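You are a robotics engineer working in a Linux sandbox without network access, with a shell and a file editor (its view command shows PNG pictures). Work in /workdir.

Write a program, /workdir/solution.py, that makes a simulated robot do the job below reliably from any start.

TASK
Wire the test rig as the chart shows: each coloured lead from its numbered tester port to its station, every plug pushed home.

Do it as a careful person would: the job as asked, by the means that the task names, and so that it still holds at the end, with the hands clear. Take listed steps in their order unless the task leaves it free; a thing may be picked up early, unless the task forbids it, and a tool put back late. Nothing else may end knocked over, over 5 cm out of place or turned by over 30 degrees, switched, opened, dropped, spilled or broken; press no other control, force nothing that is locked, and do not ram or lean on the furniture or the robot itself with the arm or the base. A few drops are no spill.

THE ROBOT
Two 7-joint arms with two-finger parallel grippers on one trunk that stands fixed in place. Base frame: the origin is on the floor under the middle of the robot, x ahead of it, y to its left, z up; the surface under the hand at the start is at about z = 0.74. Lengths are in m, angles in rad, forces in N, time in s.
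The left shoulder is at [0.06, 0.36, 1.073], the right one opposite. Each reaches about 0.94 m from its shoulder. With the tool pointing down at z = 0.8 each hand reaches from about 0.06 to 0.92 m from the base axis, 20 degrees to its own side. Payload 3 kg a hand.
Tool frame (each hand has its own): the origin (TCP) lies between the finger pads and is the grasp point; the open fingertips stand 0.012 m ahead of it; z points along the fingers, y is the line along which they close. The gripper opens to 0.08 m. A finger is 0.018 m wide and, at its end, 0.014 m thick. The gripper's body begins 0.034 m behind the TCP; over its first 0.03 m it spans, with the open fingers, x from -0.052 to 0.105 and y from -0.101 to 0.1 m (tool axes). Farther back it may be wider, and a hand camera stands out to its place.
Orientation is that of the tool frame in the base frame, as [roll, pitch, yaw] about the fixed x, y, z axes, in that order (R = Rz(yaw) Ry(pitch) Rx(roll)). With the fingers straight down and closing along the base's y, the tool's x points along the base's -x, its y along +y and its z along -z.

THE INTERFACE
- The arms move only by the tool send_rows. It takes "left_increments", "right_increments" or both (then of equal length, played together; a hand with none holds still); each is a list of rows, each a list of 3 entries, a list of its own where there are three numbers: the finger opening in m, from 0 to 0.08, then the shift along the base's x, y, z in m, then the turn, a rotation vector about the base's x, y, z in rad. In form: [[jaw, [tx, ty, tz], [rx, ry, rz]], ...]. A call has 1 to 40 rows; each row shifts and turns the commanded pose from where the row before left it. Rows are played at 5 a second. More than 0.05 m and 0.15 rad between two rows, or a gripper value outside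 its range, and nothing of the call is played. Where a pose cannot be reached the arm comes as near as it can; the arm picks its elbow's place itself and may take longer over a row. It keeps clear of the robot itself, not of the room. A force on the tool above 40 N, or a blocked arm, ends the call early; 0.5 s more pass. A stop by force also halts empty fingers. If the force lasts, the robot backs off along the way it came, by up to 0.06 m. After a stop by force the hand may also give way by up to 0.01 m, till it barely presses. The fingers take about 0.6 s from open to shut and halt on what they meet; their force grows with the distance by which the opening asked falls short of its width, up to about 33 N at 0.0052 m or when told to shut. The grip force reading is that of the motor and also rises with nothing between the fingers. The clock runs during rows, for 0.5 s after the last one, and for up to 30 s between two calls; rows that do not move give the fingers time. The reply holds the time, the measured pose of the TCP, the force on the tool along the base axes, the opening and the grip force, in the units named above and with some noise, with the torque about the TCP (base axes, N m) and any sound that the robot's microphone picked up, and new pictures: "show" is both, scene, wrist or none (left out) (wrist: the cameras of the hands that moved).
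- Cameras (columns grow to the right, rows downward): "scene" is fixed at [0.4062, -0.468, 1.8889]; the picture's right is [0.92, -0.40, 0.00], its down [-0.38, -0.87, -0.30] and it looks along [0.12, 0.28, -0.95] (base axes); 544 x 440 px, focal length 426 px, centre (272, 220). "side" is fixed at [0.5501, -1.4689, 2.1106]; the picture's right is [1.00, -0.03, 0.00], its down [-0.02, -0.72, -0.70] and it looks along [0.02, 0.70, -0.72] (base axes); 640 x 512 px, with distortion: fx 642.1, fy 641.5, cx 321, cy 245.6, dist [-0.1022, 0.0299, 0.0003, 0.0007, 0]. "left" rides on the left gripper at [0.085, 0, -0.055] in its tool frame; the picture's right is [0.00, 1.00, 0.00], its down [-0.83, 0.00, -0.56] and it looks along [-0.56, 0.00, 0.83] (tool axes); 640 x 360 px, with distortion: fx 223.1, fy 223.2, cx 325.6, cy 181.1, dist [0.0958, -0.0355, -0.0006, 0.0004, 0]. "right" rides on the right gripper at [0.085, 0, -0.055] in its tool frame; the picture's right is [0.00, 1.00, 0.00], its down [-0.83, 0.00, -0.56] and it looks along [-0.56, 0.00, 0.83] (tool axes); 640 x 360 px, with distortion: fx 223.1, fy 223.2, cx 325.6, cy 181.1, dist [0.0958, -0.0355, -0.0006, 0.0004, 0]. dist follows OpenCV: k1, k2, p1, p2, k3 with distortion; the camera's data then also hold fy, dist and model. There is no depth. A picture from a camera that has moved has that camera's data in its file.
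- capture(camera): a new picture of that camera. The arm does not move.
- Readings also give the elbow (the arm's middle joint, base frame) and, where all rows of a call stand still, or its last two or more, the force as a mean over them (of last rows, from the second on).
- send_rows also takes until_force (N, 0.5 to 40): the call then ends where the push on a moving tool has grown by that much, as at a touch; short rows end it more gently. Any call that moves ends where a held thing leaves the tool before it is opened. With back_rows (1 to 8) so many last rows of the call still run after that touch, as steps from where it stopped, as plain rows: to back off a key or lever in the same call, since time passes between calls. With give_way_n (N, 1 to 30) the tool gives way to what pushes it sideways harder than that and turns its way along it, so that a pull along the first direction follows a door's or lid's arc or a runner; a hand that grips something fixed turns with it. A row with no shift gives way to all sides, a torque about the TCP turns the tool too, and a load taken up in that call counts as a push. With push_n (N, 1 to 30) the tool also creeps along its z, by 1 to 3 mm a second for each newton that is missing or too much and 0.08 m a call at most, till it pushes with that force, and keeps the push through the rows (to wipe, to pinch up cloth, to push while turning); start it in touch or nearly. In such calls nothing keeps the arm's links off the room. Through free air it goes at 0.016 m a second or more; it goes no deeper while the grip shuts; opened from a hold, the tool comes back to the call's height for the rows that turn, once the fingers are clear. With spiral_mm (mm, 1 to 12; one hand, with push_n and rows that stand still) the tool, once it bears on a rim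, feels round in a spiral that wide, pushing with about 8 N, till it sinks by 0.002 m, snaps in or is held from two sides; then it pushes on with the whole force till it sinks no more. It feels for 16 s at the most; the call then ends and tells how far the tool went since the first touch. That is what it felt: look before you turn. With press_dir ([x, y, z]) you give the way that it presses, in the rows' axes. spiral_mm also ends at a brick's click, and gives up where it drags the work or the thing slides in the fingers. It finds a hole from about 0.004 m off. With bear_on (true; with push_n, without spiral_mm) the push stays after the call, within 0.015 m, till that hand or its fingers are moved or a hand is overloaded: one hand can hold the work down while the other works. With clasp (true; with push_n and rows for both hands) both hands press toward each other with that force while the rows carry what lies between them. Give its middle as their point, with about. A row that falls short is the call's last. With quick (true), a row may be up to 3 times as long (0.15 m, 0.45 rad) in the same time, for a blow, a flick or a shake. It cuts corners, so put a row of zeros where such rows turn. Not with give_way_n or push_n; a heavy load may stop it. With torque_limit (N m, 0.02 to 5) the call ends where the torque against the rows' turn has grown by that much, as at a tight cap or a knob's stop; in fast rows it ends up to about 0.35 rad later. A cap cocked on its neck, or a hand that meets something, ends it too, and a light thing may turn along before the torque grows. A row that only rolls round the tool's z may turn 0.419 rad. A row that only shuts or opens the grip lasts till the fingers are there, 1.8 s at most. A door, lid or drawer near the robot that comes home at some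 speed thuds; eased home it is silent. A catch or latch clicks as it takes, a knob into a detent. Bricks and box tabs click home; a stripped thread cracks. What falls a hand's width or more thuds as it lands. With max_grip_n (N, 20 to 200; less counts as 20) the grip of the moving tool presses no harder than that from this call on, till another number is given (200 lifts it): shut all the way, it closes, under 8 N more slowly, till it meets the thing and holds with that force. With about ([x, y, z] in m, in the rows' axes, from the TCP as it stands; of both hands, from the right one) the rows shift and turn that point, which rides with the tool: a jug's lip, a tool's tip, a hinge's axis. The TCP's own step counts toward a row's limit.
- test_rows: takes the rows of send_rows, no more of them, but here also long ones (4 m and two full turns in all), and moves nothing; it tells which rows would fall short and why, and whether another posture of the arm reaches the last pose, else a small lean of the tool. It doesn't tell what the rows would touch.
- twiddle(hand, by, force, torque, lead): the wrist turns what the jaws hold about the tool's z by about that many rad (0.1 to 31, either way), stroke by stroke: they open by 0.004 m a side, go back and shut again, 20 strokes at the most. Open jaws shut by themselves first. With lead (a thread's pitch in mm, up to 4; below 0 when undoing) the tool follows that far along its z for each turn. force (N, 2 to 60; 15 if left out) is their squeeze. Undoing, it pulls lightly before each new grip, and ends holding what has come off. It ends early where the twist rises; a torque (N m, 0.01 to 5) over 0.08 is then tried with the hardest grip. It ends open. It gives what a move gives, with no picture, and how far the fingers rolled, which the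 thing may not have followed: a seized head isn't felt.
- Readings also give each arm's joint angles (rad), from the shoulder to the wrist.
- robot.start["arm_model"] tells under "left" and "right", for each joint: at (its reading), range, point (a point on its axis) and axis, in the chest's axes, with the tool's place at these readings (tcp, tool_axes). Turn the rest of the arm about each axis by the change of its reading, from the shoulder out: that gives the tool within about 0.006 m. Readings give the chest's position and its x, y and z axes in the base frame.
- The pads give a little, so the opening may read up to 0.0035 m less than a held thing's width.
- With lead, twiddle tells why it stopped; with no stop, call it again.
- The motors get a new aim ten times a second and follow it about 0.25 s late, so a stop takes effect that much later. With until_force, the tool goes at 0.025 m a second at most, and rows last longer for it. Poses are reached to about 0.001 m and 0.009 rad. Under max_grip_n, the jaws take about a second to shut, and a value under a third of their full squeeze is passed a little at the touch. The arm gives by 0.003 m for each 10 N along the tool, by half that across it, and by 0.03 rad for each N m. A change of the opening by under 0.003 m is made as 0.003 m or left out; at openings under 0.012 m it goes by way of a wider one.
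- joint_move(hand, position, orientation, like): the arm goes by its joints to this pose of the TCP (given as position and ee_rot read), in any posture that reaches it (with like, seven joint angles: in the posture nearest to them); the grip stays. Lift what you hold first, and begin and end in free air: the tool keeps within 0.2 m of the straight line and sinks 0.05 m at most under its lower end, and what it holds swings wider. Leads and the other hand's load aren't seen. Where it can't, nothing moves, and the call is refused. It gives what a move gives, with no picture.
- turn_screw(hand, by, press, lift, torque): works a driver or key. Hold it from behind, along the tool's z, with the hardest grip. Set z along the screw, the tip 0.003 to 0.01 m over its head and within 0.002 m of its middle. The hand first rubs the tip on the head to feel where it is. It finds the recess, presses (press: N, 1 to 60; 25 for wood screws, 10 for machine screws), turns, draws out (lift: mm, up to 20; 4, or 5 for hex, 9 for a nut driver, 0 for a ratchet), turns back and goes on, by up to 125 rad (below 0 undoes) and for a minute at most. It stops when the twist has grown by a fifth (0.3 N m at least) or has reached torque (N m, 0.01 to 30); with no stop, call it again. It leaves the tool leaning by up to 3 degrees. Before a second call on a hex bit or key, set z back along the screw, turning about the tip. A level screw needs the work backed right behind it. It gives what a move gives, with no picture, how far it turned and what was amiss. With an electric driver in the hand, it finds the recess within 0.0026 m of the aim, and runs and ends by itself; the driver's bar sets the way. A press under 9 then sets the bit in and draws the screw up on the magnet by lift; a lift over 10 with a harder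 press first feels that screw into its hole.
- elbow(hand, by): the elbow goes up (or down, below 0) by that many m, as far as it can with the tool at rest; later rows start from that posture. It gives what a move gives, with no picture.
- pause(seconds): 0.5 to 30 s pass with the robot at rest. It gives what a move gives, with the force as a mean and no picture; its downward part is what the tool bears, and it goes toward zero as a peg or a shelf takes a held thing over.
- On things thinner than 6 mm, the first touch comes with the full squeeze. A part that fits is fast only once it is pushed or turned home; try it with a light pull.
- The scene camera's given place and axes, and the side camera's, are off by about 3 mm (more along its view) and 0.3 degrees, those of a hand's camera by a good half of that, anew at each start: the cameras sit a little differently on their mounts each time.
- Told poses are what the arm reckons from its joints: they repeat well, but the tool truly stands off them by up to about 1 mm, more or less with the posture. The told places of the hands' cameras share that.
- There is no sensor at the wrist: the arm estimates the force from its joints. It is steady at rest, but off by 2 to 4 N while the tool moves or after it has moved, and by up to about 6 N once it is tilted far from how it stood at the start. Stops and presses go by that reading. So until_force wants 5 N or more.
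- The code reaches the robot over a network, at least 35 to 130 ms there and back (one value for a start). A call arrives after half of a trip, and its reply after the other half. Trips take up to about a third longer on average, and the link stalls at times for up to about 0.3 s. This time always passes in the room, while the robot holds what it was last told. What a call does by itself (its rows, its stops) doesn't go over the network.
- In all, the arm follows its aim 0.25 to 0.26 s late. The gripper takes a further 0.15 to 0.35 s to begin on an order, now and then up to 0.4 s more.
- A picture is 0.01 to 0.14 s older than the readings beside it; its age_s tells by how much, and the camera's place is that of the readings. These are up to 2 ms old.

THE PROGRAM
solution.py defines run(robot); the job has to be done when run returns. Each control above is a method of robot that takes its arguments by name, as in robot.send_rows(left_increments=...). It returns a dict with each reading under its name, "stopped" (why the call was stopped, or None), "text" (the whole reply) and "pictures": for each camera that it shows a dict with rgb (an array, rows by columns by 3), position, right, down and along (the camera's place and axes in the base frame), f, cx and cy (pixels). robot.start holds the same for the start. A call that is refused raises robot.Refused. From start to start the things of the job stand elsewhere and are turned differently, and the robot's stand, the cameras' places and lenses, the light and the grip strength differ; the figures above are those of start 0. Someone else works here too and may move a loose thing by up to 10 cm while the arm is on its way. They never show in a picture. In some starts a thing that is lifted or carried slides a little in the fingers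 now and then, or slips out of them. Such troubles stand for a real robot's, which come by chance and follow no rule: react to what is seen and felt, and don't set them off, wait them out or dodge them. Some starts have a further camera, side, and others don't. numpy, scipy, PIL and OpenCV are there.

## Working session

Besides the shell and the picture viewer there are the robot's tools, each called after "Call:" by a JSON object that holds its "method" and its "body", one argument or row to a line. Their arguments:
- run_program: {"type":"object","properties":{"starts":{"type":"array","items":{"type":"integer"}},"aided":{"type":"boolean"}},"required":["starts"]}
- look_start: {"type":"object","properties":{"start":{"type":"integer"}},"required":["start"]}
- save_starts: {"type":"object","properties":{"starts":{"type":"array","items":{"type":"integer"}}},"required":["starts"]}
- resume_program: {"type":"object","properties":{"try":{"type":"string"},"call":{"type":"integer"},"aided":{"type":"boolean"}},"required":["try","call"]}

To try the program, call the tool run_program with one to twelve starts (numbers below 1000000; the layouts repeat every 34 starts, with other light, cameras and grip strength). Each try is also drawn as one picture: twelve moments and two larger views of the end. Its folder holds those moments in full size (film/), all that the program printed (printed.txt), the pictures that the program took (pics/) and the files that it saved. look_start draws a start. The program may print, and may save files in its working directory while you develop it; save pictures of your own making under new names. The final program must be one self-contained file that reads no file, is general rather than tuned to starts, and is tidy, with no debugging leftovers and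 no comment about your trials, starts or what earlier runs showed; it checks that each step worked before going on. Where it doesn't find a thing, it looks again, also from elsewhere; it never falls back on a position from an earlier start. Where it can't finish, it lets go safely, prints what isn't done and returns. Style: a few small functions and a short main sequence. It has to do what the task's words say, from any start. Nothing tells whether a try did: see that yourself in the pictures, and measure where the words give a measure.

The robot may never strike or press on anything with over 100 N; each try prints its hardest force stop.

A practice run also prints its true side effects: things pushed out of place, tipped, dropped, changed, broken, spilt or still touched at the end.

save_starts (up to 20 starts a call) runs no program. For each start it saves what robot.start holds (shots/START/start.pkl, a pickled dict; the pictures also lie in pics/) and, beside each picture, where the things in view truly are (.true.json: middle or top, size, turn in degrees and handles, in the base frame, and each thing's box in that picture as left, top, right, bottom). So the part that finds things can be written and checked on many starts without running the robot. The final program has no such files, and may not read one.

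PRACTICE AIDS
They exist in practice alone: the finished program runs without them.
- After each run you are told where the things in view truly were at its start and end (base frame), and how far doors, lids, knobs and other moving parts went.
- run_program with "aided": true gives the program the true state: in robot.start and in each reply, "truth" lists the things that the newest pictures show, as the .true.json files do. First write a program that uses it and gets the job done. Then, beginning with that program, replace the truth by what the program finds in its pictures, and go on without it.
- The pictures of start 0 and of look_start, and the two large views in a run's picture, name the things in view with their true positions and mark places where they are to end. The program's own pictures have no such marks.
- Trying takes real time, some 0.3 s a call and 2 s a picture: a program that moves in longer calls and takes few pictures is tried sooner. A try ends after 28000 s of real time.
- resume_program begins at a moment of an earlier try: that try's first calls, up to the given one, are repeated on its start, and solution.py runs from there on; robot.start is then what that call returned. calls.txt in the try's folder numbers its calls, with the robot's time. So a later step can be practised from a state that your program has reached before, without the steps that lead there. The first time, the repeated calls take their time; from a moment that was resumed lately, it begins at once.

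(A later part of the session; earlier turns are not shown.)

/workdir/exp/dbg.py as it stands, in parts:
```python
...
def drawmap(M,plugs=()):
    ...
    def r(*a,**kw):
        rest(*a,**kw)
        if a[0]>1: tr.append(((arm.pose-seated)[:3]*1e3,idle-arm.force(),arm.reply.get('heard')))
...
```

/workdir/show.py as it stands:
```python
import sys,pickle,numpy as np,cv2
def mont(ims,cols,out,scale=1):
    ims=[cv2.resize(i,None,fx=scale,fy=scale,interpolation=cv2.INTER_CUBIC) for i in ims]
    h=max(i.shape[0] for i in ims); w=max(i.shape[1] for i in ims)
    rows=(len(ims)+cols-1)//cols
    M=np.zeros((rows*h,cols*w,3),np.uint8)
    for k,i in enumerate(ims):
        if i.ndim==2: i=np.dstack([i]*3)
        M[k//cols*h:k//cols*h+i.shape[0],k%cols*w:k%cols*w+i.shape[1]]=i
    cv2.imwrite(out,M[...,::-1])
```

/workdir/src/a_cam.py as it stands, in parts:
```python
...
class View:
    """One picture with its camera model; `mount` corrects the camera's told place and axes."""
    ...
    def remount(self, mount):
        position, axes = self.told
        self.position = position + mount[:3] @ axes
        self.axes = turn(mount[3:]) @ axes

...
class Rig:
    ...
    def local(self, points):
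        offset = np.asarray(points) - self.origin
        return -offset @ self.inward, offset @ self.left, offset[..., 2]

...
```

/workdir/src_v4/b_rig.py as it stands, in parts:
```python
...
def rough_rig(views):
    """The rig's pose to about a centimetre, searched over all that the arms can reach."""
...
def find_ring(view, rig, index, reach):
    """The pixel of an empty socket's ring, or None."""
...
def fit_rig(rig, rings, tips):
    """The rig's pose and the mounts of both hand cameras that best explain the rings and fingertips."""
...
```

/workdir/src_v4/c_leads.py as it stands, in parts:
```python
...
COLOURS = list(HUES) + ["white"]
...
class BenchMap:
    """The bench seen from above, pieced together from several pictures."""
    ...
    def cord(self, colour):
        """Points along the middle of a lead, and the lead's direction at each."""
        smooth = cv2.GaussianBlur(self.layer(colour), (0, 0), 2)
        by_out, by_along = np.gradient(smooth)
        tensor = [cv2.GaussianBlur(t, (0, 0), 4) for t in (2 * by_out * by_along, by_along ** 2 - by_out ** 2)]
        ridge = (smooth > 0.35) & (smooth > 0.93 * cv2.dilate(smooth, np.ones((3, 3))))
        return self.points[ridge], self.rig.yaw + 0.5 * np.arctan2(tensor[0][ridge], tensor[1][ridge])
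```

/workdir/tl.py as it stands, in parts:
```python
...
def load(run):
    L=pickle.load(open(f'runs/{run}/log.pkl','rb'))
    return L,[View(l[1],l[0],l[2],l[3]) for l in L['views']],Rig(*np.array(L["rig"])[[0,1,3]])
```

Call:
{"method": "run_program", "body": {
  "starts": [24,25,26,27,28,29,30,31,32,33],
  "aided": false
}}

```text
start 24: the program ran to its end; ended at 2360 s after 1292 calls; force stops 0; side effects: none; picture: runs/023_start24/film.png
truly, at the start (base frame, m): red lead middle [0.496, -0.354, 0.743]; red plug middle [0.468, -0.164, 0.747], turned 14.0 degrees; red plug middle [0.523, -0.544, 0.747], turned -178.0 degrees; white lead middle [0.642, -0.5, 0.743]; white plug middle [0.636, -0.308, 0.747], turned 5.0 degrees; white plug middle [0.646, -0.692, 0.747], turned 173.0 degrees; blue lead middle [0.632, 0.068, 0.743]; blue plug middle [0.632, 0.26, 0.747], turned 7.0 degrees; blue plug middle [0.63, -0.124, 0.747], turned 168.0 degrees; green lead middle [0.749, -0.435, 0.749]; green plug middle [0.732, -0.25, 0.747], turned 177.0 degrees; green plug middle [0.736, -0.621, 0.747], turned -15.0 degrees; orange lead middle [0.756, -0.5, 0.748]; orange plug middle [0.76, -0.311, 0.747], turned -175.0 degrees; orange plug middle [0.736, -0.688, 0.747], turned -6.0 degrees; yellow lead middle [0.607, 0.141, 0.743]
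truly, at the end (base frame, m): red lead middle [0.664, 0.0, 0.758]; red plug middle [0.76, 0.069, 0.78], turned -121.0 degrees; red plug middle [0.76, -0.07, 0.781], turned -70.0 degrees; white lead middle [0.687, 0.015, 0.756]; white plug middle [0.76, 0.14, 0.78], turned -141.0 degrees; white plug middle [0.76, -0.11, 0.78], turned -99.0 degrees; blue lead middle [0.665, -0.07, 0.759]; blue plug middle [0.76, -0.15, 0.78], turned 92.0 degrees; blue plug middle [0.759, 0.0, 0.781], turned -39.0 degrees; green lead middle [0.695, -0.326, 0.76]; green plug middle [0.759, -0.19, 0.781], turned 85.0 degrees; green plug middle [0.76, -0.45, 0.78], turned 72.0 degrees; orange lead middle [0.666, -0.309, 0.759]; orange plug middle [0.76, -0.38, 0.78], turned -158.0 degrees; orange plug middle [0.76, -0.23, 0.78], turned -92.0 degrees; yellow lead middle [0.686, -0.397, 0.759]
All leads are wired as the chart shows.

start 25: the program ran to its end; ended at 1739 s after 987 calls; force stops 0; side effects: none; picture: runs/023_start25/film.png
truly, at the start (base frame, m): red lead middle [0.424, -0.184, 0.743]; red plug middle [0.453, 0.005, 0.747], turned -3.0 degrees; red plug middle [0.394, -0.374, 0.747], turned 165.0 degrees; white lead middle [0.48, -0.261, 0.743]; white plug middle [0.528, -0.075, 0.747], turned -11.0 degrees; white plug middle [0.431, -0.446, 0.747], turned 157.0 degrees; blue lead middle [0.63, 0.269, 0.743]; blue plug middle [0.585, 0.454, 0.747], turned 24.0 degrees; blue plug middle [0.705, 0.095, 0.747], turned -162.0 degrees; green lead middle [0.684, -0.368, 0.743]; green plug middle [0.674, -0.176, 0.747], turned 7.0 degrees; green plug middle [0.692, -0.559, 0.747], turned 174.0 degrees; orange lead middle [0.606, -0.247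, 0.743]; orange plug middle [0.581, -0.057, 0.747], turned 11.0 degrees; orange plug middle [0.63, -0.437, 0.747], turned -180.0 degrees; yellow lead middle [0.464, 0.092, 0.743]
truly, at the end (base frame, m): red lead middle [0.614, 0.155, 0.759]; red plug middle [0.71, 0.08, 0.781], turned 95.0 degrees; red plug middle [0.71, 0.22, 0.78], turned 43.0 degrees; white lead middle [0.632, 0.166, 0.757]; white plug middle [0.71, 0.29, 0.779], turned 30.0 degrees; white plug middle [0.71, 0.04, 0.78], turned -90.0 degrees; blue lead middle [0.615, 0.081, 0.758]; blue plug middle [0.71, 0.0, 0.78], turned 93.0 degrees; blue plug middle [0.71, 0.15, 0.78], turned 162.0 degrees; green lead middle [0.637, -0.174, 0.76]; green plug middle [0.709, -0.3, 0.779], turned 37.0 degrees; green plug middle [0.709, -0.04, 0.781], turned 85.0 degrees; orange lead middle [0.615, -0.16, 0.758]; orange plug middle [0.71, -0.08, 0.781], turned -95.0 degrees; orange plug middle [0.71, -0.23, 0.78], turned -47.0 degrees; yellow lead middle [0.635, -0.248, 0.758]
All leads are wired as the chart shows.

start 26: the program ran to its end; ended at 1782 s after 1056 calls; force stops 0; side effects: none; picture: runs/023_start26/film.png
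truly, at the start (base frame, m): red lead middle [0.411, -0.153, 0.743]; red plug middle [0.407, 0.039, 0.747], turned 145.0 degrees; red plug middle [0.413, -0.345, 0.747], turned 176.0 degrees; white lead middle [0.659, -0.389, 0.743]; white plug middle [0.667, -0.197, 0.747], turned 11.0 degrees; white plug middle [0.665, -0.581, 0.747], turned 169.0 degrees; blue lead middle [0.627, 0.282, 0.743]; blue plug middle [0.682, 0.465, 0.747], turned -10.0 degrees; blue plug middle [0.57, 0.099, 0.747], turned 151.0 degrees; green lead middle [0.6, -0.285, 0.743]; green plug middle [0.596, -0.094, 0.747], turned 5.0 degrees; green plug middle [0.603, -0.477, 0.747], turned 175.0 degrees; orange lead middle [0.642, -0.26, 0.743]; orange plug middle [0.673, -0.069, 0.747], turned 2.0 degrees; orange plug middle [0.661, -0.452, 0.747], turned -28.0 degrees; yellow lead middle [0.425, 0.087, 0.743]
truly, at the end (base frame, m): red lead middle [0.615, 0.153, 0.755]; red plug middle [0.71, 0.08, 0.78], turned 91.0 degrees; red plug middle [0.71, 0.22, 0.78], turned 102.0 degrees; white lead middle [0.634, 0.161, 0.762]; white plug middle [0.71, 0.04, 0.779], turned -89.0 degrees; white plug middle [0.71, 0.29, 0.779], turned -90.0 degrees; blue lead middle [0.614, 0.078, 0.76]; blue plug middle [0.71, 0.15, 0.78], turned -103.0 degrees; blue plug middle [0.71, 0.0, 0.78], turned -137.0 degrees; green lead middle [0.637, -0.172, 0.757]; green plug middle [0.71, -0.04, 0.78], turned -91.0 degrees; green plug middle [0.71, -0.3, 0.78], turned -94.0 degrees; orange lead middle [0.614, -0.163, 0.759]; orange plug middle [0.709, -0.08, 0.781], turned -110.0 degrees; orange plug middle [0.71, -0.23, 0.78], turned 90.0 degrees; yellow lead middle [0.633, -0.247, 0.758]
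All leads are wired as the chart shows.

start 27: the program ran to its end; ended at 2888 s after 1677 calls; force stops 1, the hardest at 40 N; side effects: none; picture: runs/023_start27/film.png
truly, at the start (base frame, m): red lead middle [0.477, -0.147, 0.743]; red plug middle [0.425, 0.038, 0.747], turned 21.0 degrees; red plug middle [0.528, -0.332, 0.747], turned -170.0 degrees; white lead middle [0.545, -0.271, 0.743]; white plug middle [0.535, -0.079, 0.747], turned 7.0 degrees; white plug middle [0.554, -0.462, 0.747], turned 174.0 degrees; blue lead middle [0.664, 0.259, 0.743]; blue plug middle [0.66, 0.451, 0.747], turned 8.0 degrees; blue plug middle [0.667, 0.068, 0.747], turned 169.0 degrees; green lead middle [0.705, -0.314, 0.743]; green plug middle [0.694, -0.122, 0.747], turned 7.0 degrees; green plug middle [0.715, -0.505, 0.747], turned 175.0 degrees; orange lead middle [0.602, -0.223, 0.743]; orange plug middle [0.576, -0.033, 0.747], turned 11.0 degrees; orange plug middle [0.627, -0.413, 0.747], turned -180.0 degrees; yellow lead middle [0.501, 0.18, 0.743]
truly, at the end (base frame, m): red lead middle [0.435, -0.148, 0.743]; red plug middle [0.425, 0.038, 0.747], turned -159.0 degrees; red plug middle [0.453, -0.334, 0.747], turned -159.0 degrees; white lead middle [0.359, 0.015, 0.744]; white plug middle [0.359, -0.176, 0.747], turned -3.0 degrees; white plug middle [0.361, 0.206, 0.749], turned 87.0 degrees; blue lead middle [0.409, 0.339, 0.743]; blue plug middle [0.403, 0.53, 0.748], turned -86.0 degrees; blue plug middle [0.407, 0.147, 0.747], turned -1.0 degrees; green lead middle [0.707, -0.311, 0.743]; green plug middle [0.71, -0.119, 0.747], turned 176.0 degrees; green plug middle [0.714, -0.503, 0.747], turned 6.0 degrees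; orange lead middle [0.401, -0.32, 0.744]; orange plug middle [0.403, -0.51, 0.749], turned 99.0 degrees; orange plug middle [0.403, -0.127, 0.747], turned -178.0 degrees; yellow lead middle [0.501, 0.18, 0.743]
Not done: the leads red, white, blue, green, orange, yellow, purple

start 28: the program ran to its end; ended at 2207 s after 1213 calls; force stops 0; side effects: none; picture: runs/023_start28/film.png
truly, at the start (base frame, m): red lead middle [0.457, -0.339, 0.743]; red plug middle [0.479, -0.149, 0.747], turned -1.0 degrees; red plug middle [0.434, -0.53, 0.747], turned 167.0 degrees; white lead middle [0.522, -0.336, 0.743]; white plug middle [0.566, -0.149, 0.747], turned -10.0 degrees; white plug middle [0.475, -0.522, 0.747], turned 158.0 degrees; blue lead middle [0.566, 0.145, 0.743]; blue plug middle [0.565, 0.337, 0.747], turned 7.0 degrees; blue plug middle [0.566, -0.046, 0.747], turned 168.0 degrees; green lead middle [0.68, -0.287, 0.743]; green plug middle [0.666, -0.096, 0.747], turned 8.0 degrees; green plug middle [0.692, -0.478, 0.747], turned 175.0 degrees; orange lead middle [0.616, -0.369, 0.743]; orange plug middle [0.611, -0.177, 0.747], turned 5.0 degrees; orange plug middle [0.62, -0.56, 0.747], turned 174.0 degrees; yellow lead middle [0.468, 0.108, 0.743]
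truly, at the end (base frame, m): red lead middle [0.614, 0.052, 0.76]; red plug middle [0.71, -0.02, 0.78], turned 99.0 degrees; red plug middle [0.71, 0.12, 0.78], turned -50.0 degrees; white lead middle [0.635, 0.067, 0.758]; white plug middle [0.71, -0.06, 0.78], turned 90.0 degrees; white plug middle [0.71, 0.19, 0.78], turned 87.0 degrees; blue lead middle [0.615, -0.022, 0.758]; blue plug middle [0.71, -0.1, 0.78], turned 93.0 degrees; blue plug middle [0.71, 0.05, 0.78], turned -57.0 degrees; green lead middle [0.635, -0.272, 0.765]; green plug middle [0.71, -0.14, 0.78], turned -90.0 degrees; green plug middle [0.71, -0.4, 0.78], turned -90.0 degrees; orange lead middle [0.615, -0.26, 0.759]; orange plug middle [0.71, -0.33, 0.78], turned -104.0 degrees; orange plug middle [0.71, -0.18, 0.78], turned 87.0 degrees; yellow lead middle [0.635, -0.348, 0.758]
All leads are wired as the chart shows.

start 29: the program ran to its end; ended at 2110 s after 1177 calls; force stops 0; side effects: none; picture: runs/023_start29/film.png
truly, at the start (base frame, m): red lead middle [0.437, -0.264, 0.743]; red plug middle [0.394, -0.077, 0.747], turned 18.0 degrees; red plug middle [0.478, -0.451, 0.747], turned -173.0 degrees; white lead middle [0.612, -0.462, 0.743]; white plug middle [0.573, -0.274, 0.747], turned 74.0 degrees; white plug middle [0.661, -0.648, 0.747], turned 31.0 degrees; blue lead middle [0.502, 0.03, 0.744]; blue plug middle [0.563, 0.209, 0.747], turned 168.0 degrees; blue plug middle [0.475, -0.154, 0.747], turned 6.0 degrees; green lead middle [0.596, -0.316, 0.743]; green plug middle [0.565, -0.127, 0.747], turned 14.0 degrees; green plug middle [0.625, -0.506, 0.747], turned -177.0 degrees; orange lead middle [0.662, -0.357, 0.743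]; orange plug middle [0.649, -0.166, 0.747], turned 7.0 degrees; orange plug middle [0.673, -0.549, 0.747], turned 176.0 degrees; yellow lead middle [0.519, 0.055, 0.743]
truly, at the end (base frame, m): red lead middle [0.614, 0.05, 0.758]; red plug middle [0.71, 0.12, 0.78], turned -139.0 degrees; red plug middle [0.71, -0.02, 0.78], turned -82.0 degrees; white lead middle [0.633, 0.067, 0.759]; white plug middle [0.71, -0.06, 0.78], turned 45.0 degrees; white plug middle [0.71, 0.19, 0.78], turned -158.0 degrees; blue lead middle [0.616, -0.024, 0.756]; blue plug middle [0.71, 0.05, 0.78], turned 138.0 degrees; blue plug middle [0.71, -0.101, 0.78], turned -87.0 degrees; green lead middle [0.637, -0.273, 0.762]; green plug middle [0.71, -0.4, 0.78], turned -99.0 degrees; green plug middle [0.71, -0.14, 0.78], turned 90.0 degrees; orange lead middle [0.616, -0.264, 0.758]; orange plug middle [0.71, -0.33, 0.78], turned -148.0 degrees; orange plug middle [0.71, -0.18, 0.78], turned 88.0 degrees; yellow lead middle [0.635, -0.348, 0.757]
Trying anew: the arm fell short
All leads are wired as the chart shows.

start 30: the program ran to its end; ended at 1748 s after 970 calls; force stops 0; side effects: none; picture: runs/023_start30/film.png
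truly, at the start (base frame, m): red lead middle [0.466, -0.237, 0.743]; red plug middle [0.421, -0.05, 0.747], turned 19.0 degrees; red plug middle [0.51, -0.423, 0.747], turned -173.0 degrees; white lead middle [0.537, -0.297, 0.743]; white plug middle [0.544, -0.105, 0.747], turned 2.0 degrees; white plug middle [0.529, -0.488, 0.747], turned 169.0 degrees; blue lead middle [0.48, 0.163, 0.743]; blue plug middle [0.467, 0.354, 0.747], turned 11.0 degrees; blue plug middle [0.492, -0.029, 0.747], turned 172.0 degrees; green lead middle [0.614, -0.324, 0.743]; green plug middle [0.612, -0.133, 0.747], turned 4.0 degrees; green plug middle [0.614, -0.516, 0.747], turned 172.0 degrees; orange lead middle [0.699, -0.319, 0.743]; orange plug middle [0.69, -0.128, 0.747], turned 6.0 degrees; orange plug middle [0.706, -0.511, 0.747], turned 175.0 degrees; yellow lead middle [0.556, 0.23, 0.743]
truly, at the end (base frame, m): red lead middle [0.615, 0.154, 0.756]; red plug middle [0.71, 0.08, 0.78], turned 90.0 degrees; red plug middle [0.71, 0.22, 0.78], turned -123.0 degrees; white lead middle [0.631, 0.166, 0.761]; white plug middle [0.71, 0.29, 0.78], turned 14.0 degrees; white plug middle [0.71, 0.04, 0.78], turned -130.0 degrees; blue lead middle [0.615, 0.08, 0.759]; blue plug middle [0.71, 0.0, 0.78], turned 92.0 degrees; blue plug middle [0.71, 0.15, 0.78], turned 79.0 degrees; green lead middle [0.634, -0.172, 0.763]; green plug middle [0.71, -0.04, 0.78], turned -91.0 degrees; green plug middle [0.71, -0.3, 0.78], turned -48.0 degrees; orange lead middle [0.617, -0.157, 0.757]; orange plug middle [0.71, -0.23, 0.78], turned 116.0 degrees; orange plug middle [0.709, -0.08, 0.781], turned -55.0 degrees; yellow lead middle [0.633, -0.245, 0.756]
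All leads are wired as the chart shows.

start 31: the program ran to its end; ended at 1967 s after 1122 calls; force stops 0; side effects: none; picture: runs/023_start31/film.png
truly, at the start (base frame, m): red lead middle [0.447, -0.316, 0.743]; red plug middle [0.432, -0.125, 0.747], turned 10.0 degrees; red plug middle [0.46, -0.507, 0.747], turned 178.0 degrees; white lead middle [0.544, -0.376, 0.743]; white plug middle [0.528, -0.185, 0.747], turned 9.0 degrees; white plug middle [0.559, -0.567, 0.747], turned 176.0 degrees; blue lead middle [0.62, 0.085, 0.743]; blue plug middle [0.569, 0.27, 0.747], turned 20.0 degrees; blue plug middle [0.669, -0.1, 0.747], turned -172.0 degrees; green lead middle [0.603, -0.384, 0.743]; green plug middle [0.595, -0.193, 0.747], turned 6.0 degrees; green plug middle [0.61, -0.576, 0.747], turned 174.0 degrees; orange lead middle [0.665, -0.39, 0.743]; orange plug middle [0.644, -0.199, 0.747], turned 10.0 degrees; orange plug middle [0.685, -0.58, 0.747], turned 179.0 degrees; yellow lead middle [0.466, 0.013, 0.743]
truly, at the end (base frame, m): red lead middle [0.614, 0.049, 0.759]; red plug middle [0.71, 0.12, 0.781], turned 160.0 degrees; red plug middle [0.71, -0.02, 0.78], turned 59.0 degrees; white lead middle [0.633, 0.065, 0.756]; white plug middle [0.71, 0.19, 0.78], turned 39.0 degrees; white plug middle [0.71, -0.06, 0.78], turned -95.0 degrees; blue lead middle [0.615, -0.021, 0.757]; blue plug middle [0.71, -0.1, 0.78], turned 91.0 degrees; blue plug middle [0.71, 0.05, 0.78], turned -154.0 degrees; green lead middle [0.637, -0.275, 0.76]; green plug middle [0.71, -0.4, 0.78], turned 97.0 degrees; green plug middle [0.71, -0.14, 0.78], turned 90.0 degrees; orange lead middle [0.614, -0.257, 0.76];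 orange plug middle [0.71, -0.33, 0.779], turned 28.0 degrees; orange plug middle [0.71, -0.18, 0.781], turned -19.0 degrees; yellow lead middle [0.633, -0.346, 0.757]
All leads are wired as the chart shows.

start 32: the program ran to its end; ended at 1579 s after 904 calls; force stops 0; side effects: none; picture: runs/023_start32/film.png
truly, at the start (base frame, m): red lead middle [0.517, -0.214, 0.743]; red plug middle [0.536, -0.024, 0.747], turned 0.0 degrees; red plug middle [0.497, -0.405, 0.747], turned 168.0 degrees; white lead middle [0.563, -0.191, 0.743]; white plug middle [0.591, -0.002, 0.747], turned -5.0 degrees; white plug middle [0.534, -0.381, 0.747], turned 163.0 degrees; blue lead middle [0.608, 0.299, 0.743]; blue plug middle [0.607, 0.491, 0.747], turned 7.0 degrees; blue plug middle [0.609, 0.108, 0.747], turned 168.0 degrees; green lead middle [0.714, -0.292, 0.743]; green plug middle [0.651, -0.111, 0.747], turned 23.0 degrees; green plug middle [0.775, -0.474, 0.747], turned -170.0 degrees; orange lead middle [0.607, -0.207, 0.743]; orange plug middle [0.627, -0.017, 0.747], turned -3.0 degrees; orange plug middle [0.585, -0.398, 0.747], turned 166.0 degrees; yellow lead middle [0.663, 0.182, 0.743]
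truly, at the end (base frame, m): red lead middle [0.664, 0.199, 0.757]; red plug middle [0.76, 0.27, 0.78], turned -46.0 degrees; red plug middle [0.76, 0.13, 0.78], turned -72.0 degrees; white lead middle [0.682, 0.215, 0.757]; white plug middle [0.76, 0.34, 0.78], turned -35.0 degrees; white plug middle [0.76, 0.09, 0.78], turned 165.0 degrees; blue lead middle [0.665, 0.13, 0.758]; blue plug middle [0.76, 0.05, 0.78], turned 92.0 degrees; blue plug middle [0.76, 0.2, 0.78], turned -124.0 degrees; green lead middle [0.687, -0.123, 0.762]; green plug middle [0.76, -0.25, 0.78], turned -91.0 degrees; green plug middle [0.76, 0.01, 0.78], turned -26.0 degrees; orange lead middle [0.666, -0.11, 0.757]; orange plug middle [0.76, -0.18, 0.78], turned -88.0 degrees; orange plug middle [0.76, -0.03, 0.78], turned 90.0 degrees; yellow lead middle [0.682, -0.199, 0.759]
All leads are wired as the chart shows.

start 33: the program ran to its end; ended at 1675 s after 964 calls; force stops 0; side effects: none; picture: runs/023_start33/film.png
truly, at the start (base frame, m): red lead middle [0.46, -0.183, 0.743]; red plug middle [0.506, 0.003, 0.747], turned -8.0 degrees; red plug middle [0.413, -0.369, 0.747], turned 160.0 degrees; white lead middle [0.683, -0.357, 0.743]; white plug middle [0.73, -0.173, 0.747], turned 173.0 degrees; white plug middle [0.66, -0.544, 0.747], turned -175.0 degrees; blue lead middle [0.697, 0.291, 0.743]; blue plug middle [0.673, 0.481, 0.747], turned 12.0 degrees; blue plug middle [0.718, 0.1, 0.747], turned 13.0 degrees; green lead middle [0.61, -0.25, 0.743]; green plug middle [0.586, -0.06, 0.747], turned 11.0 degrees; green plug middle [0.632, -0.441, 0.747], turned -179.0 degrees; orange lead middle [0.687, -0.263, 0.744]; orange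 plug middle [0.69, -0.073, 0.747], turned -166.0 degrees; orange plug middle [0.696, -0.453, 0.747], turned -9.0 degrees; yellow lead middle [0.573, 0.21, 0.743]
truly, at the end (base frame, m): red lead middle [0.665, 0.149, 0.756]; red plug middle [0.76, 0.22, 0.78], turned 122.0 degrees; red plug middle [0.76, 0.08, 0.78], turned -108.0 degrees; white lead middle [0.68, 0.165, 0.763]; white plug middle [0.76, 0.29, 0.78], turned 119.0 degrees; white plug middle [0.76, 0.04, 0.78], turned -86.0 degrees; blue lead middle [0.664, 0.077, 0.76]; blue plug middle [0.76, 0.15, 0.78], turned 114.0 degrees; blue plug middle [0.76, -0.001, 0.78], turned -86.0 degrees; green lead middle [0.688, -0.173, 0.758]; green plug middle [0.76, -0.3, 0.78], turned 141.0 degrees; green plug middle [0.76, -0.04, 0.78], turned 90.0 degrees; orange lead middle [0.664, -0.149, 0.762]; orange plug middle [0.76, -0.08, 0.78], turned -84.0 degrees; orange plug middle [0.76, -0.23, 0.78], turned -91.0 degrees; yellow lead middle [0.683, -0.246, 0.757]
All leads are wired as the chart shows.
```

View /workdir/runs/023_start27/film.png

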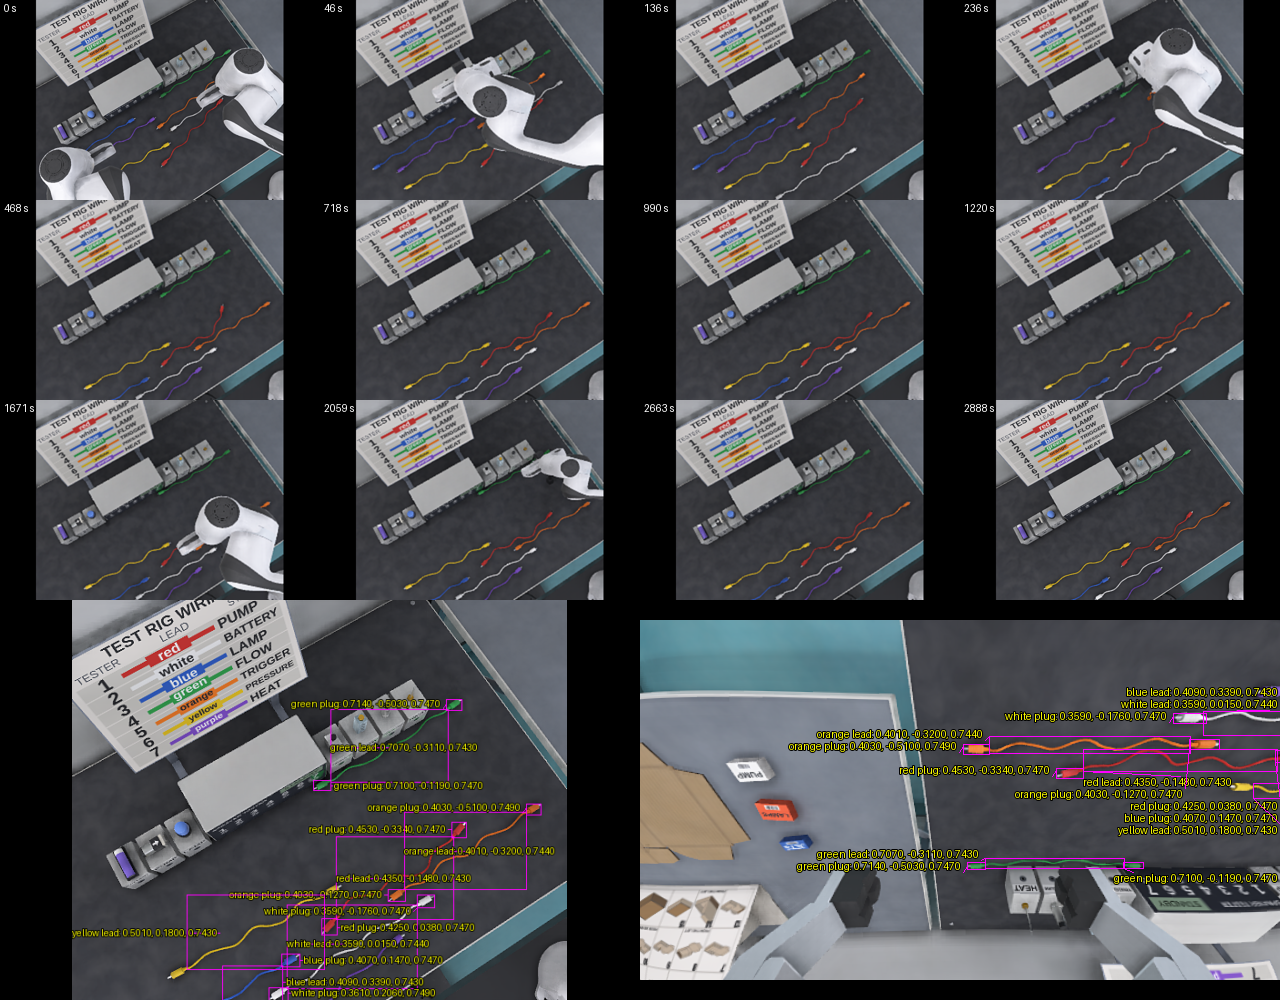

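```bash
cd /workdir; cp solution.py solution_run023.py; cp -r src src_v5; ls runs/023_start27; ls runs/023_start27/pics | wc -l; cat runs/023_start27/printed.txt; head -c 1500 runs/023_start27/calls.txt; grep -n -i -E "stop|thud" runs/023_start27/calls.txt | head -30
```

```text
calls.txt
film
film.png
pics
printed.txt
solution.py
678
Not done: the leads red, white, blue, green, orange, yellow, purple
1 0.1 s test_rows
2 2.2 s send_rows
3 2.3 s test_rows
4 5.2 s send_rows
5 7.9 s send_rows
6 8.6 s send_rows
7 8.7 s test_rows
8 11.4 s send_rows
9 13.5 s send_rows
10 15.0 s send_rows
11 15.1 s test_rows
12 17.2 s send_rows
13 20.6 s send_rows
14 21.3 s send_rows
15 22.9 s send_rows
16 23.7 s send_rows
17 25.2 s send_rows
18 26.0 s send_rows
19 26.1 s test_rows
20 28.4 s send_rows
21 31.5 s send_rows
22 33.0 s send_rows
23 34.6 s send_rows
24 35.3 s send_rows
25 36.9 s send_rows
26 37.6 s send_rows
27 37.7 s test_rows
28 40.0 s send_rows
29 44.7 s send_rows
30 46.2 s send_rows
31 46.3 s test_rows
32 50.4 s send_rows
33 53.2 s send_rows
34 53.9 s send_rows
35 54.0 s test_rows
36 56.5 s send_rows
37 59.1 s send_rows
38 59.8 s send_rows
39 59.9 s test_rows
40 62.6 s send_rows
41 65.2 s send_rows
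42 65.9 s send_rows
43 67.7 s send_rows
44 68.5 s send_rows
45 68.5 s test_rows
46 69.8 s send_rows
47 73.1 s send_rows
48 74.6 s send_rows
49 76.5 s send_rows
50 77.3 s send_rows
51 77.4 s test_rows
52 78.9 s send_rows
53 80.8 s test_rows
54 84.6 s send_rows
55 85.3 s send_rows
56 86.4 s send_rows
57 87.3 s send_rows
58 89.7 s send_rows
59 91.2 s send_rows
60 108.4 s send_rows
61 108.5 s test_rows
62 108.5 s test_rows
63 114.3 s send_rows
64 116.0 s send_rows
65 121.4 s send_rows
66 122.7 s send_rows
67 124.3 s send_rows
68 124.3 s test_rows
69 128.2 s send_rows
70 130.8 s send_rows
71 131.5 s send_rows
72 133.5 s send_rows
73 134.3 s send_rows
74 134.3 s test_rows
75 135.7 s send_rows
```

```bash
cd /workdir; ls exp; cat exp/dbg.py; ls runs/023_start27/pics | head -40; ls runs/023_start27/film; cat tl.py
```

```text
dbg.py
e2.py
proud.py
rake.py
swing.py
tol.py


import sys, pickle, time
LOG = {'views': [], 'maps': []}
PAL=np.array([[255,40,40],[255,140,20],[240,220,0],[30,200,60],[50,110,255],[170,70,240],[255,255,255]],float)
def drawmap(M,plugs=()):
    im=(M.layers@PAL+M.top[...,None]*35).clip(0,255).astype(np.uint8)
    im=np.ascontiguousarray(im[:,::-1]); W=im.shape[1]
    def px(o,u): return (int(round(W-1-(u-MAP_ALONG[0,0])/MAP_CELL)),int(round((o-MAP_OUT[0,0])/MAP_CELL)))
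    for u in SOCKETS: cv2.line(im,px(.004,u),px(.012,u),(0,255,255),2)
    for o in (.1,.2,.3,.4): cv2.line(im,px(o,-.72),px(o,.68),(0,70,70),1)
    for p in plugs:
        o,u,_=M.rig.local(p.centre); o2,u2,_=M.rig.local(p.centre+heading(p.yaw)*.04)
        cv2.line(im,px(o,u),px(o2,u2),(0,255,255),1); cv2.putText(im,'%d'%(p.score*100),px(o-.012,u+.012),0,.4,(200,200,200))
    return im
def savemap(M,name,plugs=None):
    if plugs is None: plugs=[p for c in COLOURS for p in M.plugs[c]]
    im=drawmap(M,plugs); cv2.putText(im,name,(5,im.shape[0]-8),0,.5,(255,255,255))
    cv2.imwrite('map%02d.png'%len(LOG['maps']),im[...,::-1]); LOG['maps'].append(name)
_look=Arm.look
def look(self):
    v=_look(self); LOG['views'].append((self.name,self.reply['pictures'][self.name],v.tool,self.mount.copy(),self.reply['time_s'],self.reply.get('truth'))); return v
Arm.look=look
_move=Arm.move
def move(self,*poses,**kw):
    ok=_move(self,*poses,**kw)
    print('   move',self.name,'t',self.reply['time_s'],np.round(poses[-1],3),'err',np.round((self.pose-poses[-1])*1e3,1),'F',self.reading('wrist_force'),'w',self.reading('gripper_width'),'q',np.round(self.reading('joint angles'),1),'' if ok else 'SHORT')
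    return ok
Arm.move=move
def _t(): return LOG['views'][-1][4] if LOG['views'] else 0
def _calls(robot):
    for n in ('send_rows','joint_move','test_rows','elbow','capture'):
        def w(f,n):
            def g(**k):
                r=f(**k); LOG['n']=LOG.get('n',0)+1
                if n=='test_rows':
                    if 'short' in r['text']: print('   test',list(k)[0][:5],r['text'][:110])
                elif n=='joint_move': print('   JOINT',k['hand'],r['time_s'],np.round(k['position'],3),np.round(r[k['hand']+'_joint angles'],1),r['stopped'] or '')
                elif 'spiral_mm' in k: print('   SPIRAL',r['text'][:300].replace('\n',' | '))
                elif r.get('stopped') or r.get('heard') not in (None,'snap'): print('   !!',r['time_s'],(r['stopped'] or '')[:110],r.get('heard'))
                return r
            return g
        setattr(robot,n,w(getattr(robot,n),n))
_B=BenchMap.__init__
def B(self,views,rig):
    _B(self,views,rig); LOG['rig']=(*rig.origin,rig.yaw); name='%d t%.0f c%d'%(len(LOG['maps']),_t(),LOG.get('n',0)); print('MAP',name,'|',' '.join('%s(%.2f,%.2f)'%(c[0],*rig.local(p.centre)[:2]) for c in COLOURS for p in self.plugs[c])); savemap(self,name); LOG.setdefault('mapviews',[]).append(len(LOG['views']))
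BenchMap.__init__=B
def _truth(arm,colour,centre):
    T=[t for t in arm.reply.get('truth',[]) if t['name']==colour+' plug']
    if not T: return None
    t=min(T,key=lambda t:np.linalg.norm(t['centre']-centre)); return np.round((centre-t['centre'])*1e3,1),t.get('tilt')
_pick=pick_plug
def pick_plug(arm,rig,plug):
    print('PICK',arm.name,plug.colour,np.round(rig.local(plug.centre),3),round(plug.yaw,2)); LOG.setdefault('fits',[]).append((len(LOG['views']),plug.colour,plug.centre,plug.yaw)); LOG['col']=plug.colour
    h=_pick(arm,rig,plug); print(' hold',np.round(h[0]*1e3,1),'level',round(np.degrees(h[1]),1),'w',arm.reading('gripper_width'),'grip',arm.reading('gripper_force')); return h
_sp=sight_plug
def sight_plug(arm,rig,plug):
    p=_sp(arm,rig,plug); print(' SIGHT score %.2f pitch %.1f z %.1f'%(p.score,np.degrees(p.pitch),p.centre[2]*1e3-747),'truth',_truth(arm,p.colour,p.centre)); return p
_refit=refit
def refit(views,rig,plug,pitch):
    p=_refit(views,rig,plug,pitch); print(' fit',round(float(p.score),2),np.round((p.centre-plug.centre)*1e3,1),round(p.yaw-plug.yaw,2),'pitch %.1f'%np.degrees(p.pitch)); return p
_pinch=pinch_lead
def pinch_lead(arm,rig,colour,grasp,gap):
    print('PINCH',arm.name,colour,np.round(rig.local(grasp[:3]),3),round(grasp[3],2),gap); _pinch(arm,rig,colour,grasp,gap); print(' w',arm.reading('gripper_width'))
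_rake=rake
def rake(arm,rig,out,along): print('RAKE',arm.name,out,along); _rake(arm,rig,out,along)
_insert=insert
STAND=True
def insert(arm,rig,seated):
    index=int(np.argmin(abs(SOCKETS-rig.local(seated[:3])[1])))
    if STAND: arm.look(); LOG.setdefault('stand',[]).append((len(LOG['views'])-1,LOG['col'],index))
    print(' socket',index); ok=_insert(arm,rig,seated); print(' INSERT',ok); return ok
_push=push
def push(arm,rig,seated,idle):
    tr=[]; rest=arm.rest
    def r(*a,**kw):
        rest(*a,**kw)
        if a[0]>1: tr.append(((arm.pose-seated)[:3]*1e3,idle-arm.force(),arm.reply.get('heard')))
    arm.rest=r
    try: ok=_push(arm,rig,seated,idle)
    finally: del arm.rest
    print(' PUSH',ok,' '.join('%.1f:%.0f%s'%(p[0],f[0],'*' if h else '') for p,f,h in tr),'| yz',np.round(tr[0][0][1:],1),np.round(tr[-1][0][1:],1),'Fyz',np.round(tr[-1][1][1:],1),'w',arm.reading('gripper_width')); return ok
_ps=plug_state
def plug_state(arm,rig,index):
    s=_ps(arm,rig,index); print('STATE',index,s); LOG.setdefault('states',[]).append((len(LOG['views'])-1,index,s)); return s
_rc=read_chart
def read_chart(arms,rig):
    LOG['rig']=(*rig.origin,rig.yaw); LOG['chart']=len(LOG['views']); w=_rc(arms,rig); print('CHART',{c:(int(a),int(b)) for c,(a,b) in w.items()},len(LOG['views'])-LOG['chart']); return w
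_ll=lower_lead
def lower_lead(arm,hang,end):
    rig=Rig(*np.array(LOG['rig'])[[0,1,3]]); print('LOWER',np.round(rig.local(hang[:3])[:2],3),np.round(rig.local(end[:3])[:2],3)); _ll(arm,hang,end)
_pp=pull_plug
def pull_plug(arm,rig,index): print('PULL',arm.name,index); _pp(arm,rig,index)
_run=run
def run(robot):
    out=sys.stdout; sys.stdout=open('out.txt','w',buffering=1); t=time.time()
    np.set_printoptions(suppress=True,linewidth=200)
    try: _calls(robot); _run(robot)
    except Exception:
        import traceback; traceback.print_exc(file=sys.stdout); print(traceback.format_exc()[-300:],file=out)
    finally:
        pickle.dump(LOG,open('log.pkl','wb')); print('real',time.time()-t); sys.stdout.flush(); sys.stdout=out; print(open('out.txt').read().split('\n')[-3][:100])
000_left.json
000_left.png
000_right.json
000_right.png
000_scene.json
000_scene.png
000_side.json
000_side.png
007_left.json
007_left.png
012_right.json
012_right.png
017_left.json
017_left.png
020_left.json
020_left.png
022_left.json
022_left.png
027_right.json
027_right.png
030_right.json
030_right.png
032_right.json
032_right.png
037_right.json
037_right.png
043_left.json
043_left.png
048_right.json
048_right.png
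053_left.json
053_left.png
055_left.json
055_left.png
060_right.json
060_right.png
062_right.json
062_right.png
069_right.json
069_right.png
00_0s.png
01_46s.png
02_136s.png
03_236s.png
04_468s.png
05_718s.png
06_990s.png
07_1220s.png
08_1671s.png
09_2059s.png
10_2663s.png
11_2888s.png
import pickle,time,glob
exec(''.join(open(f).read() for f in sorted(glob.glob('src/[a-y]_*.py'))))
from show import mont
_d=open('exp/dbg.py').read(); exec(_d[_d.index('PAL='):_d.index('def savemap')])
np.set_printoptions(suppress=True,linewidth=200,precision=4)
def load(run):
    L=pickle.load(open(f'runs/{run}/log.pkl','rb'))
    return L,[View(l[1],l[0],l[2],l[3]) for l in L['views']],Rig(*np.array(L["rig"])[[0,1,3]])
```

```bash
cd /workdir; sed -n 120,260p runs/023_start27/calls.txt | tr '\n' ';' ; echo; cat runs/023_start27/pics/$(ls runs/023_start27/pics | grep json | sed -n 30p); ls shots | tr '\n' ' '; cat mont.py
```

```text
120 235.7 s test_rows;121 241.8 s send_rows;122 243.6 s send_rows;123 248.9 s send_rows;124 250.4 s send_rows;125 252.1 s send_rows;126 252.1 s test_rows;127 255.4 s send_rows;128 258.7 s send_rows;129 260.2 s send_rows;130 262.0 s send_rows;131 262.7 s send_rows;132 262.8 s test_rows;133 264.1 s send_rows;134 266.7 s send_rows;135 267.4 s send_rows;136 269.2 s send_rows;137 269.9 s send_rows;138 270.0 s test_rows;139 271.6 s send_rows;140 273.1 s test_rows;141 277.2 s send_rows;142 277.9 s send_rows;143 279.0 s send_rows;144 280.0 s send_rows;145 282.3 s send_rows;146 283.9 s send_rows;147 301.1 s send_rows;148 301.1 s test_rows;149 301.2 s test_rows;150 307.1 s send_rows;151 308.9 s send_rows;152 314.2 s send_rows;153 315.8 s send_rows;154 317.3 s send_rows;155 317.4 s test_rows;156 320.9 s send_rows;157 323.5 s send_rows;158 324.2 s send_rows;159 326.0 s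 send_rows;160 326.8 s send_rows;161 326.8 s test_rows;162 328.2 s send_rows;163 330.7 s send_rows;164 331.4 s send_rows;165 334.0 s send_rows;166 335.5 s send_rows;167 335.5 s test_rows;168 337.1 s send_rows;169 338.7 s test_rows;170 340.6 s send_rows;171 344.0 s send_rows;172 346.5 s send_rows;173 350.4 s send_rows;174 352.3 s send_rows;175 352.4 s test_rows;176 354.3 s send_rows;177 356.9 s send_rows;178 357.6 s send_rows;179 359.4 s send_rows;180 360.1 s send_rows;181 360.2 s test_rows;182 361.5 s send_rows;183 364.8 s send_rows;184 366.3 s send_rows;185 368.8 s send_rows;186 370.3 s send_rows;187 370.4 s test_rows;188 372.7 s send_rows;189 374.2 s test_rows;190 376.7 s send_rows;191 380.1 s send_rows;192 382.4 s send_rows;193 386.2 s send_rows;194 387.9 s send_rows;195 388.0 s test_rows;196 390.0 s send_rows;197 393.3 s send_rows;198 394.8 s send_rows;199 396.5 s send_rows;200 397.3 s send_rows;201 397.4 s test_rows;202 398.9 s send_rows;203 401.4 s send_rows;204 402.1 s send_rows;205 403.9 s send_rows;206 404.6 s send_rows;207 404.7 s test_rows;208 406.2 s send_rows;209 407.7 s test_rows;210 409.6 s send_rows;211 413.0 s send_rows;212 415.3 s send_rows;213 419.1 s send_rows;214 420.8 s send_rows;215 420.9 s test_rows;216 423.0 s send_rows;217 426.3 s send_rows;218 427.8 s send_rows;219 429.6 s send_rows;220 430.3 s send_rows;221 430.4 s test_rows;222 431.7 s send_rows;223 434.4 s send_rows;224 435.1 s send_rows;225 436.9 s send_rows;226 437.6 s send_rows;227 437.7 s test_rows;228 439.4 s send_rows;229 441.1 s test_rows;230 443.1 s send_rows;231 447.0 s send_rows;232 449.0 s send_rows;233 452.8 s send_rows;234 454.7 s send_rows;235 454.7 s test_rows;236 457.3 s send_rows;237 460.6 s send_rows;238 462.1 s send_rows;239 464.6 s send_rows;240 466.1 s send_rows;241 466.1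 s test_rows;242 467.5 s send_rows;243 470.0 s send_rows;244 470.8 s send_rows;245 472.6 s send_rows;246 473.3 s send_rows;247 473.4 s test_rows;248 474.9 s send_rows;249 476.5 s test_rows;250 478.7 s send_rows;251 482.2 s send_rows;252 484.9 s send_rows;253 488.6 s send_rows;254 490.4 s send_rows;255 490.7 s test_rows;256 492.6 s send_rows;257 495.2 s send_rows;258 495.9 s send_rows;259 497.7 s send_rows;260 498.4 s send_rows;
{"position": [0.3528, 0.3893, 1.1937], "right": [0.0025, 1.0, 0.0009], "down": [0.8813, -0.0026, 0.4724], "along": [0.4724, -0.0004, -0.8813], "f": 223.1, "cx": 325.6, "cy": 181.1, "fy": 223.2, "dist": [0.0958, -0.0355, -0.0006, 0.0004, 0], "model": "radial", "age_s": 0.036}0 1 10 11 12 13 14 15 16 17 18 19 2 20 21 22 23 3 4 5 6 7 8 9 import sys, pickle, numpy as np, cv2
def load(s): return pickle.load(open(f'shots/{s}/start.pkl','rb'))
if __name__=='__main__':
    for g in range(4):
        ims=[]
        for s in range(g*6,g*6+6):
            im=load(s)['pictures']['scene']['rgb'].copy()
            cv2.putText(im,str(s),(5,25),0,0.9,(255,255,0),2)
            ims.append(cv2.resize(im,(544,440)))
        m=np.vstack([np.hstack(ims[:3]),np.hstack(ims[3:])])
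        cv2.imwrite(f'v/scene{g}.png',m[...,::-1])
    for s in range(24):
        d=load(s); print(s,d['left_position'],d['right_position'],d['chest position'],{c:(p['rgb'].shape[:2],np.round(p['position'],2).tolist(),p['f']) for c,p in d['pictures'].items()})
```

```bash
cd /workdir; cat exp/rake.py; cat > cl.py <<'EOF'
# load a clean run's pictures as views
from tl import *
import json,os,re
def cload(run):
    out=[]
    for f in sorted(glob.glob(f'runs/{run}/pics/*.png'),key=lambda f:int(os.path.basename(f).split('_')[0])):
        n,h=os.path.basename(f)[:-4].split('_')
        if h not in('left','right') or int(n)==0: continue
        d=json.load(open(f[:-4]+'.json')); d['rgb']=cv2.imread(f)[...,::-1].copy()
        v=View(d,h); v.n=int(n); out.append(v)
    return out
def crig(V):
    rig=rough_rig(V[:2])
    rings=[(v,i,find_ring(v,rig,i,0.012)) for v in V[2:8] for i in range(14)]
    rings=[r for r in rings if r[2] is not None]
    rig,m=fit_rig(rig,rings,[])
    for v in V: v.remount(m[v.hand])
    return rig
def surveys(V,rig):
    S=[];i=0
    hi=[abs(rig.local(v.position)[2]-0.453)<0.02 for v in V]
    while i<len(V)-3:
        if all(hi[i:i+4]) and [v.hand for v in V[i:i+4]]==['left','left','right','right']: S.append(V[i:i+4]); i+=4
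        else: i+=1
    return S
EOF
cat > t19.py <<'EOF'
from cl import *
V=cload('023_start27'); rig=crig(V); print(rig.origin,rig.yaw)
S=surveys(V,rig); print(len(S))
ims=[]
for k in list(range(0,14))+[20,30,50,79]:
    if k>=len(S): continue
    M=BenchMap(S[k],rig); im=drawmap(M,[p for c in COLOURS for p in M.plugs[c]])[:110,440:830]
    im=cv2.resize(im,None,fx=1.5,fy=1.5); cv2.putText(im,'%d c%d'%(k,S[k][0].n),(5,155),0,.5,(255,255,255)); ims.append(im)
    print(k,S[k][0].n,[np.round(rig.local(p.centre)[:2],3) for p in M.plugs['green']], np.percentile(rig.local(M.cord('green')[0])[0],[0,50,100]))
while len(ims)%3: ims.append(ims[0]*0)
cv2.imwrite('v/a.png',np.vstack([np.hstack(ims[i:i+3]) for i in range(0,len(ims),3)])[...,::-1])
EOF
python t19.py
```

```text
def survey(arms, rig, stands, lean):
    views=[v for arm in arms for v in tour(arm,[pose(rig.point(o,a*arm.side-.02,u),rig.yaw,lean) for o,a,u in stands])]
    M=BenchMap(views,rig); M.layers*=M.outline()[...,None]
    return M
def tipz(lean): return TABLE_Z+.012*np.cos(lean)+.009*np.sin(lean)+.0004
def run(robot):
    arms=[Arm(robot,'left'),Arm(robot,'right')]
    rig=find_rig(arms); print('rig',rig.origin,rig.yaw,arms[0].mount,arms[1].mount); LOG['rig']=(*rig.origin,rig.yaw)
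    S=[(.25,.12,.36),(.25,.38,.36)]
    M=survey(arms,rig,S,-.15); savemap(M,'start')
    for arm in arms:
        cols=['blue','purple','yellow'] if arm.side>0 else ['red','white','green','orange']
        c=min(cols,key=lambda c:np.mean(MAP_OUT[M.layer(c)>.5]))
        m=M.layer(c)>.5; mid=np.median(MAP_ALONG[m])
        cand=np.argwhere(m&(abs(MAP_ALONG-mid)<.04)); k=tuple(cand[np.argmax(cand[:,0])])
        o,a=max(.026,MAP_OUT[k]-.016),MAP_ALONG[k]
        print('rake',c,o,a)
        arm.grip(0.); L=np.radians(30)
        p=lambda o,lean,up=0.: pose(np.r_[rig.point(o,a)[:2],tipz(lean)+.001+up],rig.yaw,lean)
        arm.move(p(o+.05,L,.13),p(o+.03,L,.02),p(o,L,.02))
        arm.move(p(o,L),step=.005,until_force=6)
        arm.move(p(o+.06,.15),step=.015)
        arm.move(p(.28,.15),step=.025)
        arm.move(p(.27,.15,.1)); arm.grip(.08); arm.move(park_pose(arm))
    M=survey(arms,rig,S,-.15); savemap(M,'raked')
    print(robot.test_rows(left_increments=[[.08,[.1,0,0],[0,0,1.]]]))
    print(robot.test_rows(left_increments=[[.08,[.9,0,0],[0,0,1.]]]))
    print(robot.test_rows(left_increments=[[.08,[0,0,0],[0,0,3.]]]))
[0.7208 0.0094 0.74  ] -0.0005305632666282513
80
0 53 [array([ 0.028, -0.134]), array([ 0.01 , -0.515])] [0.004  0.0205 0.0325]
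1 90 [array([ 0.028, -0.134]), array([ 0.01 , -0.516])] [0.004  0.0205 0.031 ]
2 125 [array([ 0.028, -0.134]), array([ 0.01 , -0.513])] [0.004  0.0205 0.0325]
3 158 [array([ 0.028, -0.135]), array([ 0.008, -0.515])] [0.004  0.0205 0.0325]
4 191 [array([ 0.028, -0.134]), array([ 0.01 , -0.515])] [0.004  0.0205 0.031 ]
5 213 [array([ 0.028, -0.134]), array([ 0.01 , -0.516])] [0.004  0.0205 0.031 ]
6 234 [array([ 0.028, -0.134]), array([ 0.01 , -0.515])] [0.004  0.0205 0.031 ]
7 256 [array([ 0.028, -0.134]), array([ 0.008, -0.515])] [0.004  0.0205 0.0325]
8 277 [array([ 0.028, -0.134]), array([ 0.01 , -0.515])] [0.004  0.0205 0.0325]
9 299 [array([ 0.028, -0.134]), array([ 0.01 , -0.515])] [0.004  0.0205 0.031 ]
10 320 [array([ 0.013, -0.134]), array([ 0.01 , -0.515])] [0.004  0.0145 0.0295]
11 341 [array([ 0.013, -0.134]), array([ 0.01 , -0.515])] [0.004  0.016  0.0295]
12 362 [array([ 0.012, -0.132]), array([ 0.009, -0.516])] [0.004  0.0145 0.028 ]
13 383 [array([ 0.013, -0.134]), array([ 0.01 , -0.515])] [0.004  0.0145 0.028 ]
20 529 [array([ 0.012, -0.132]), array([ 0.01 , -0.515])] [0.004  0.0145 0.028 ]
30 735 [array([ 0.012, -0.134]), array([ 0.01 , -0.515])] [0.004  0.0145 0.0295]
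50 1145 [array([ 0.013, -0.131]), array([ 0.009, -0.513])] [0.004 0.013 0.028]
79 1733 [array([ 0.012, -0.131]), array([ 0.01 , -0.512])] [0.004  0.013  0.0265]
```

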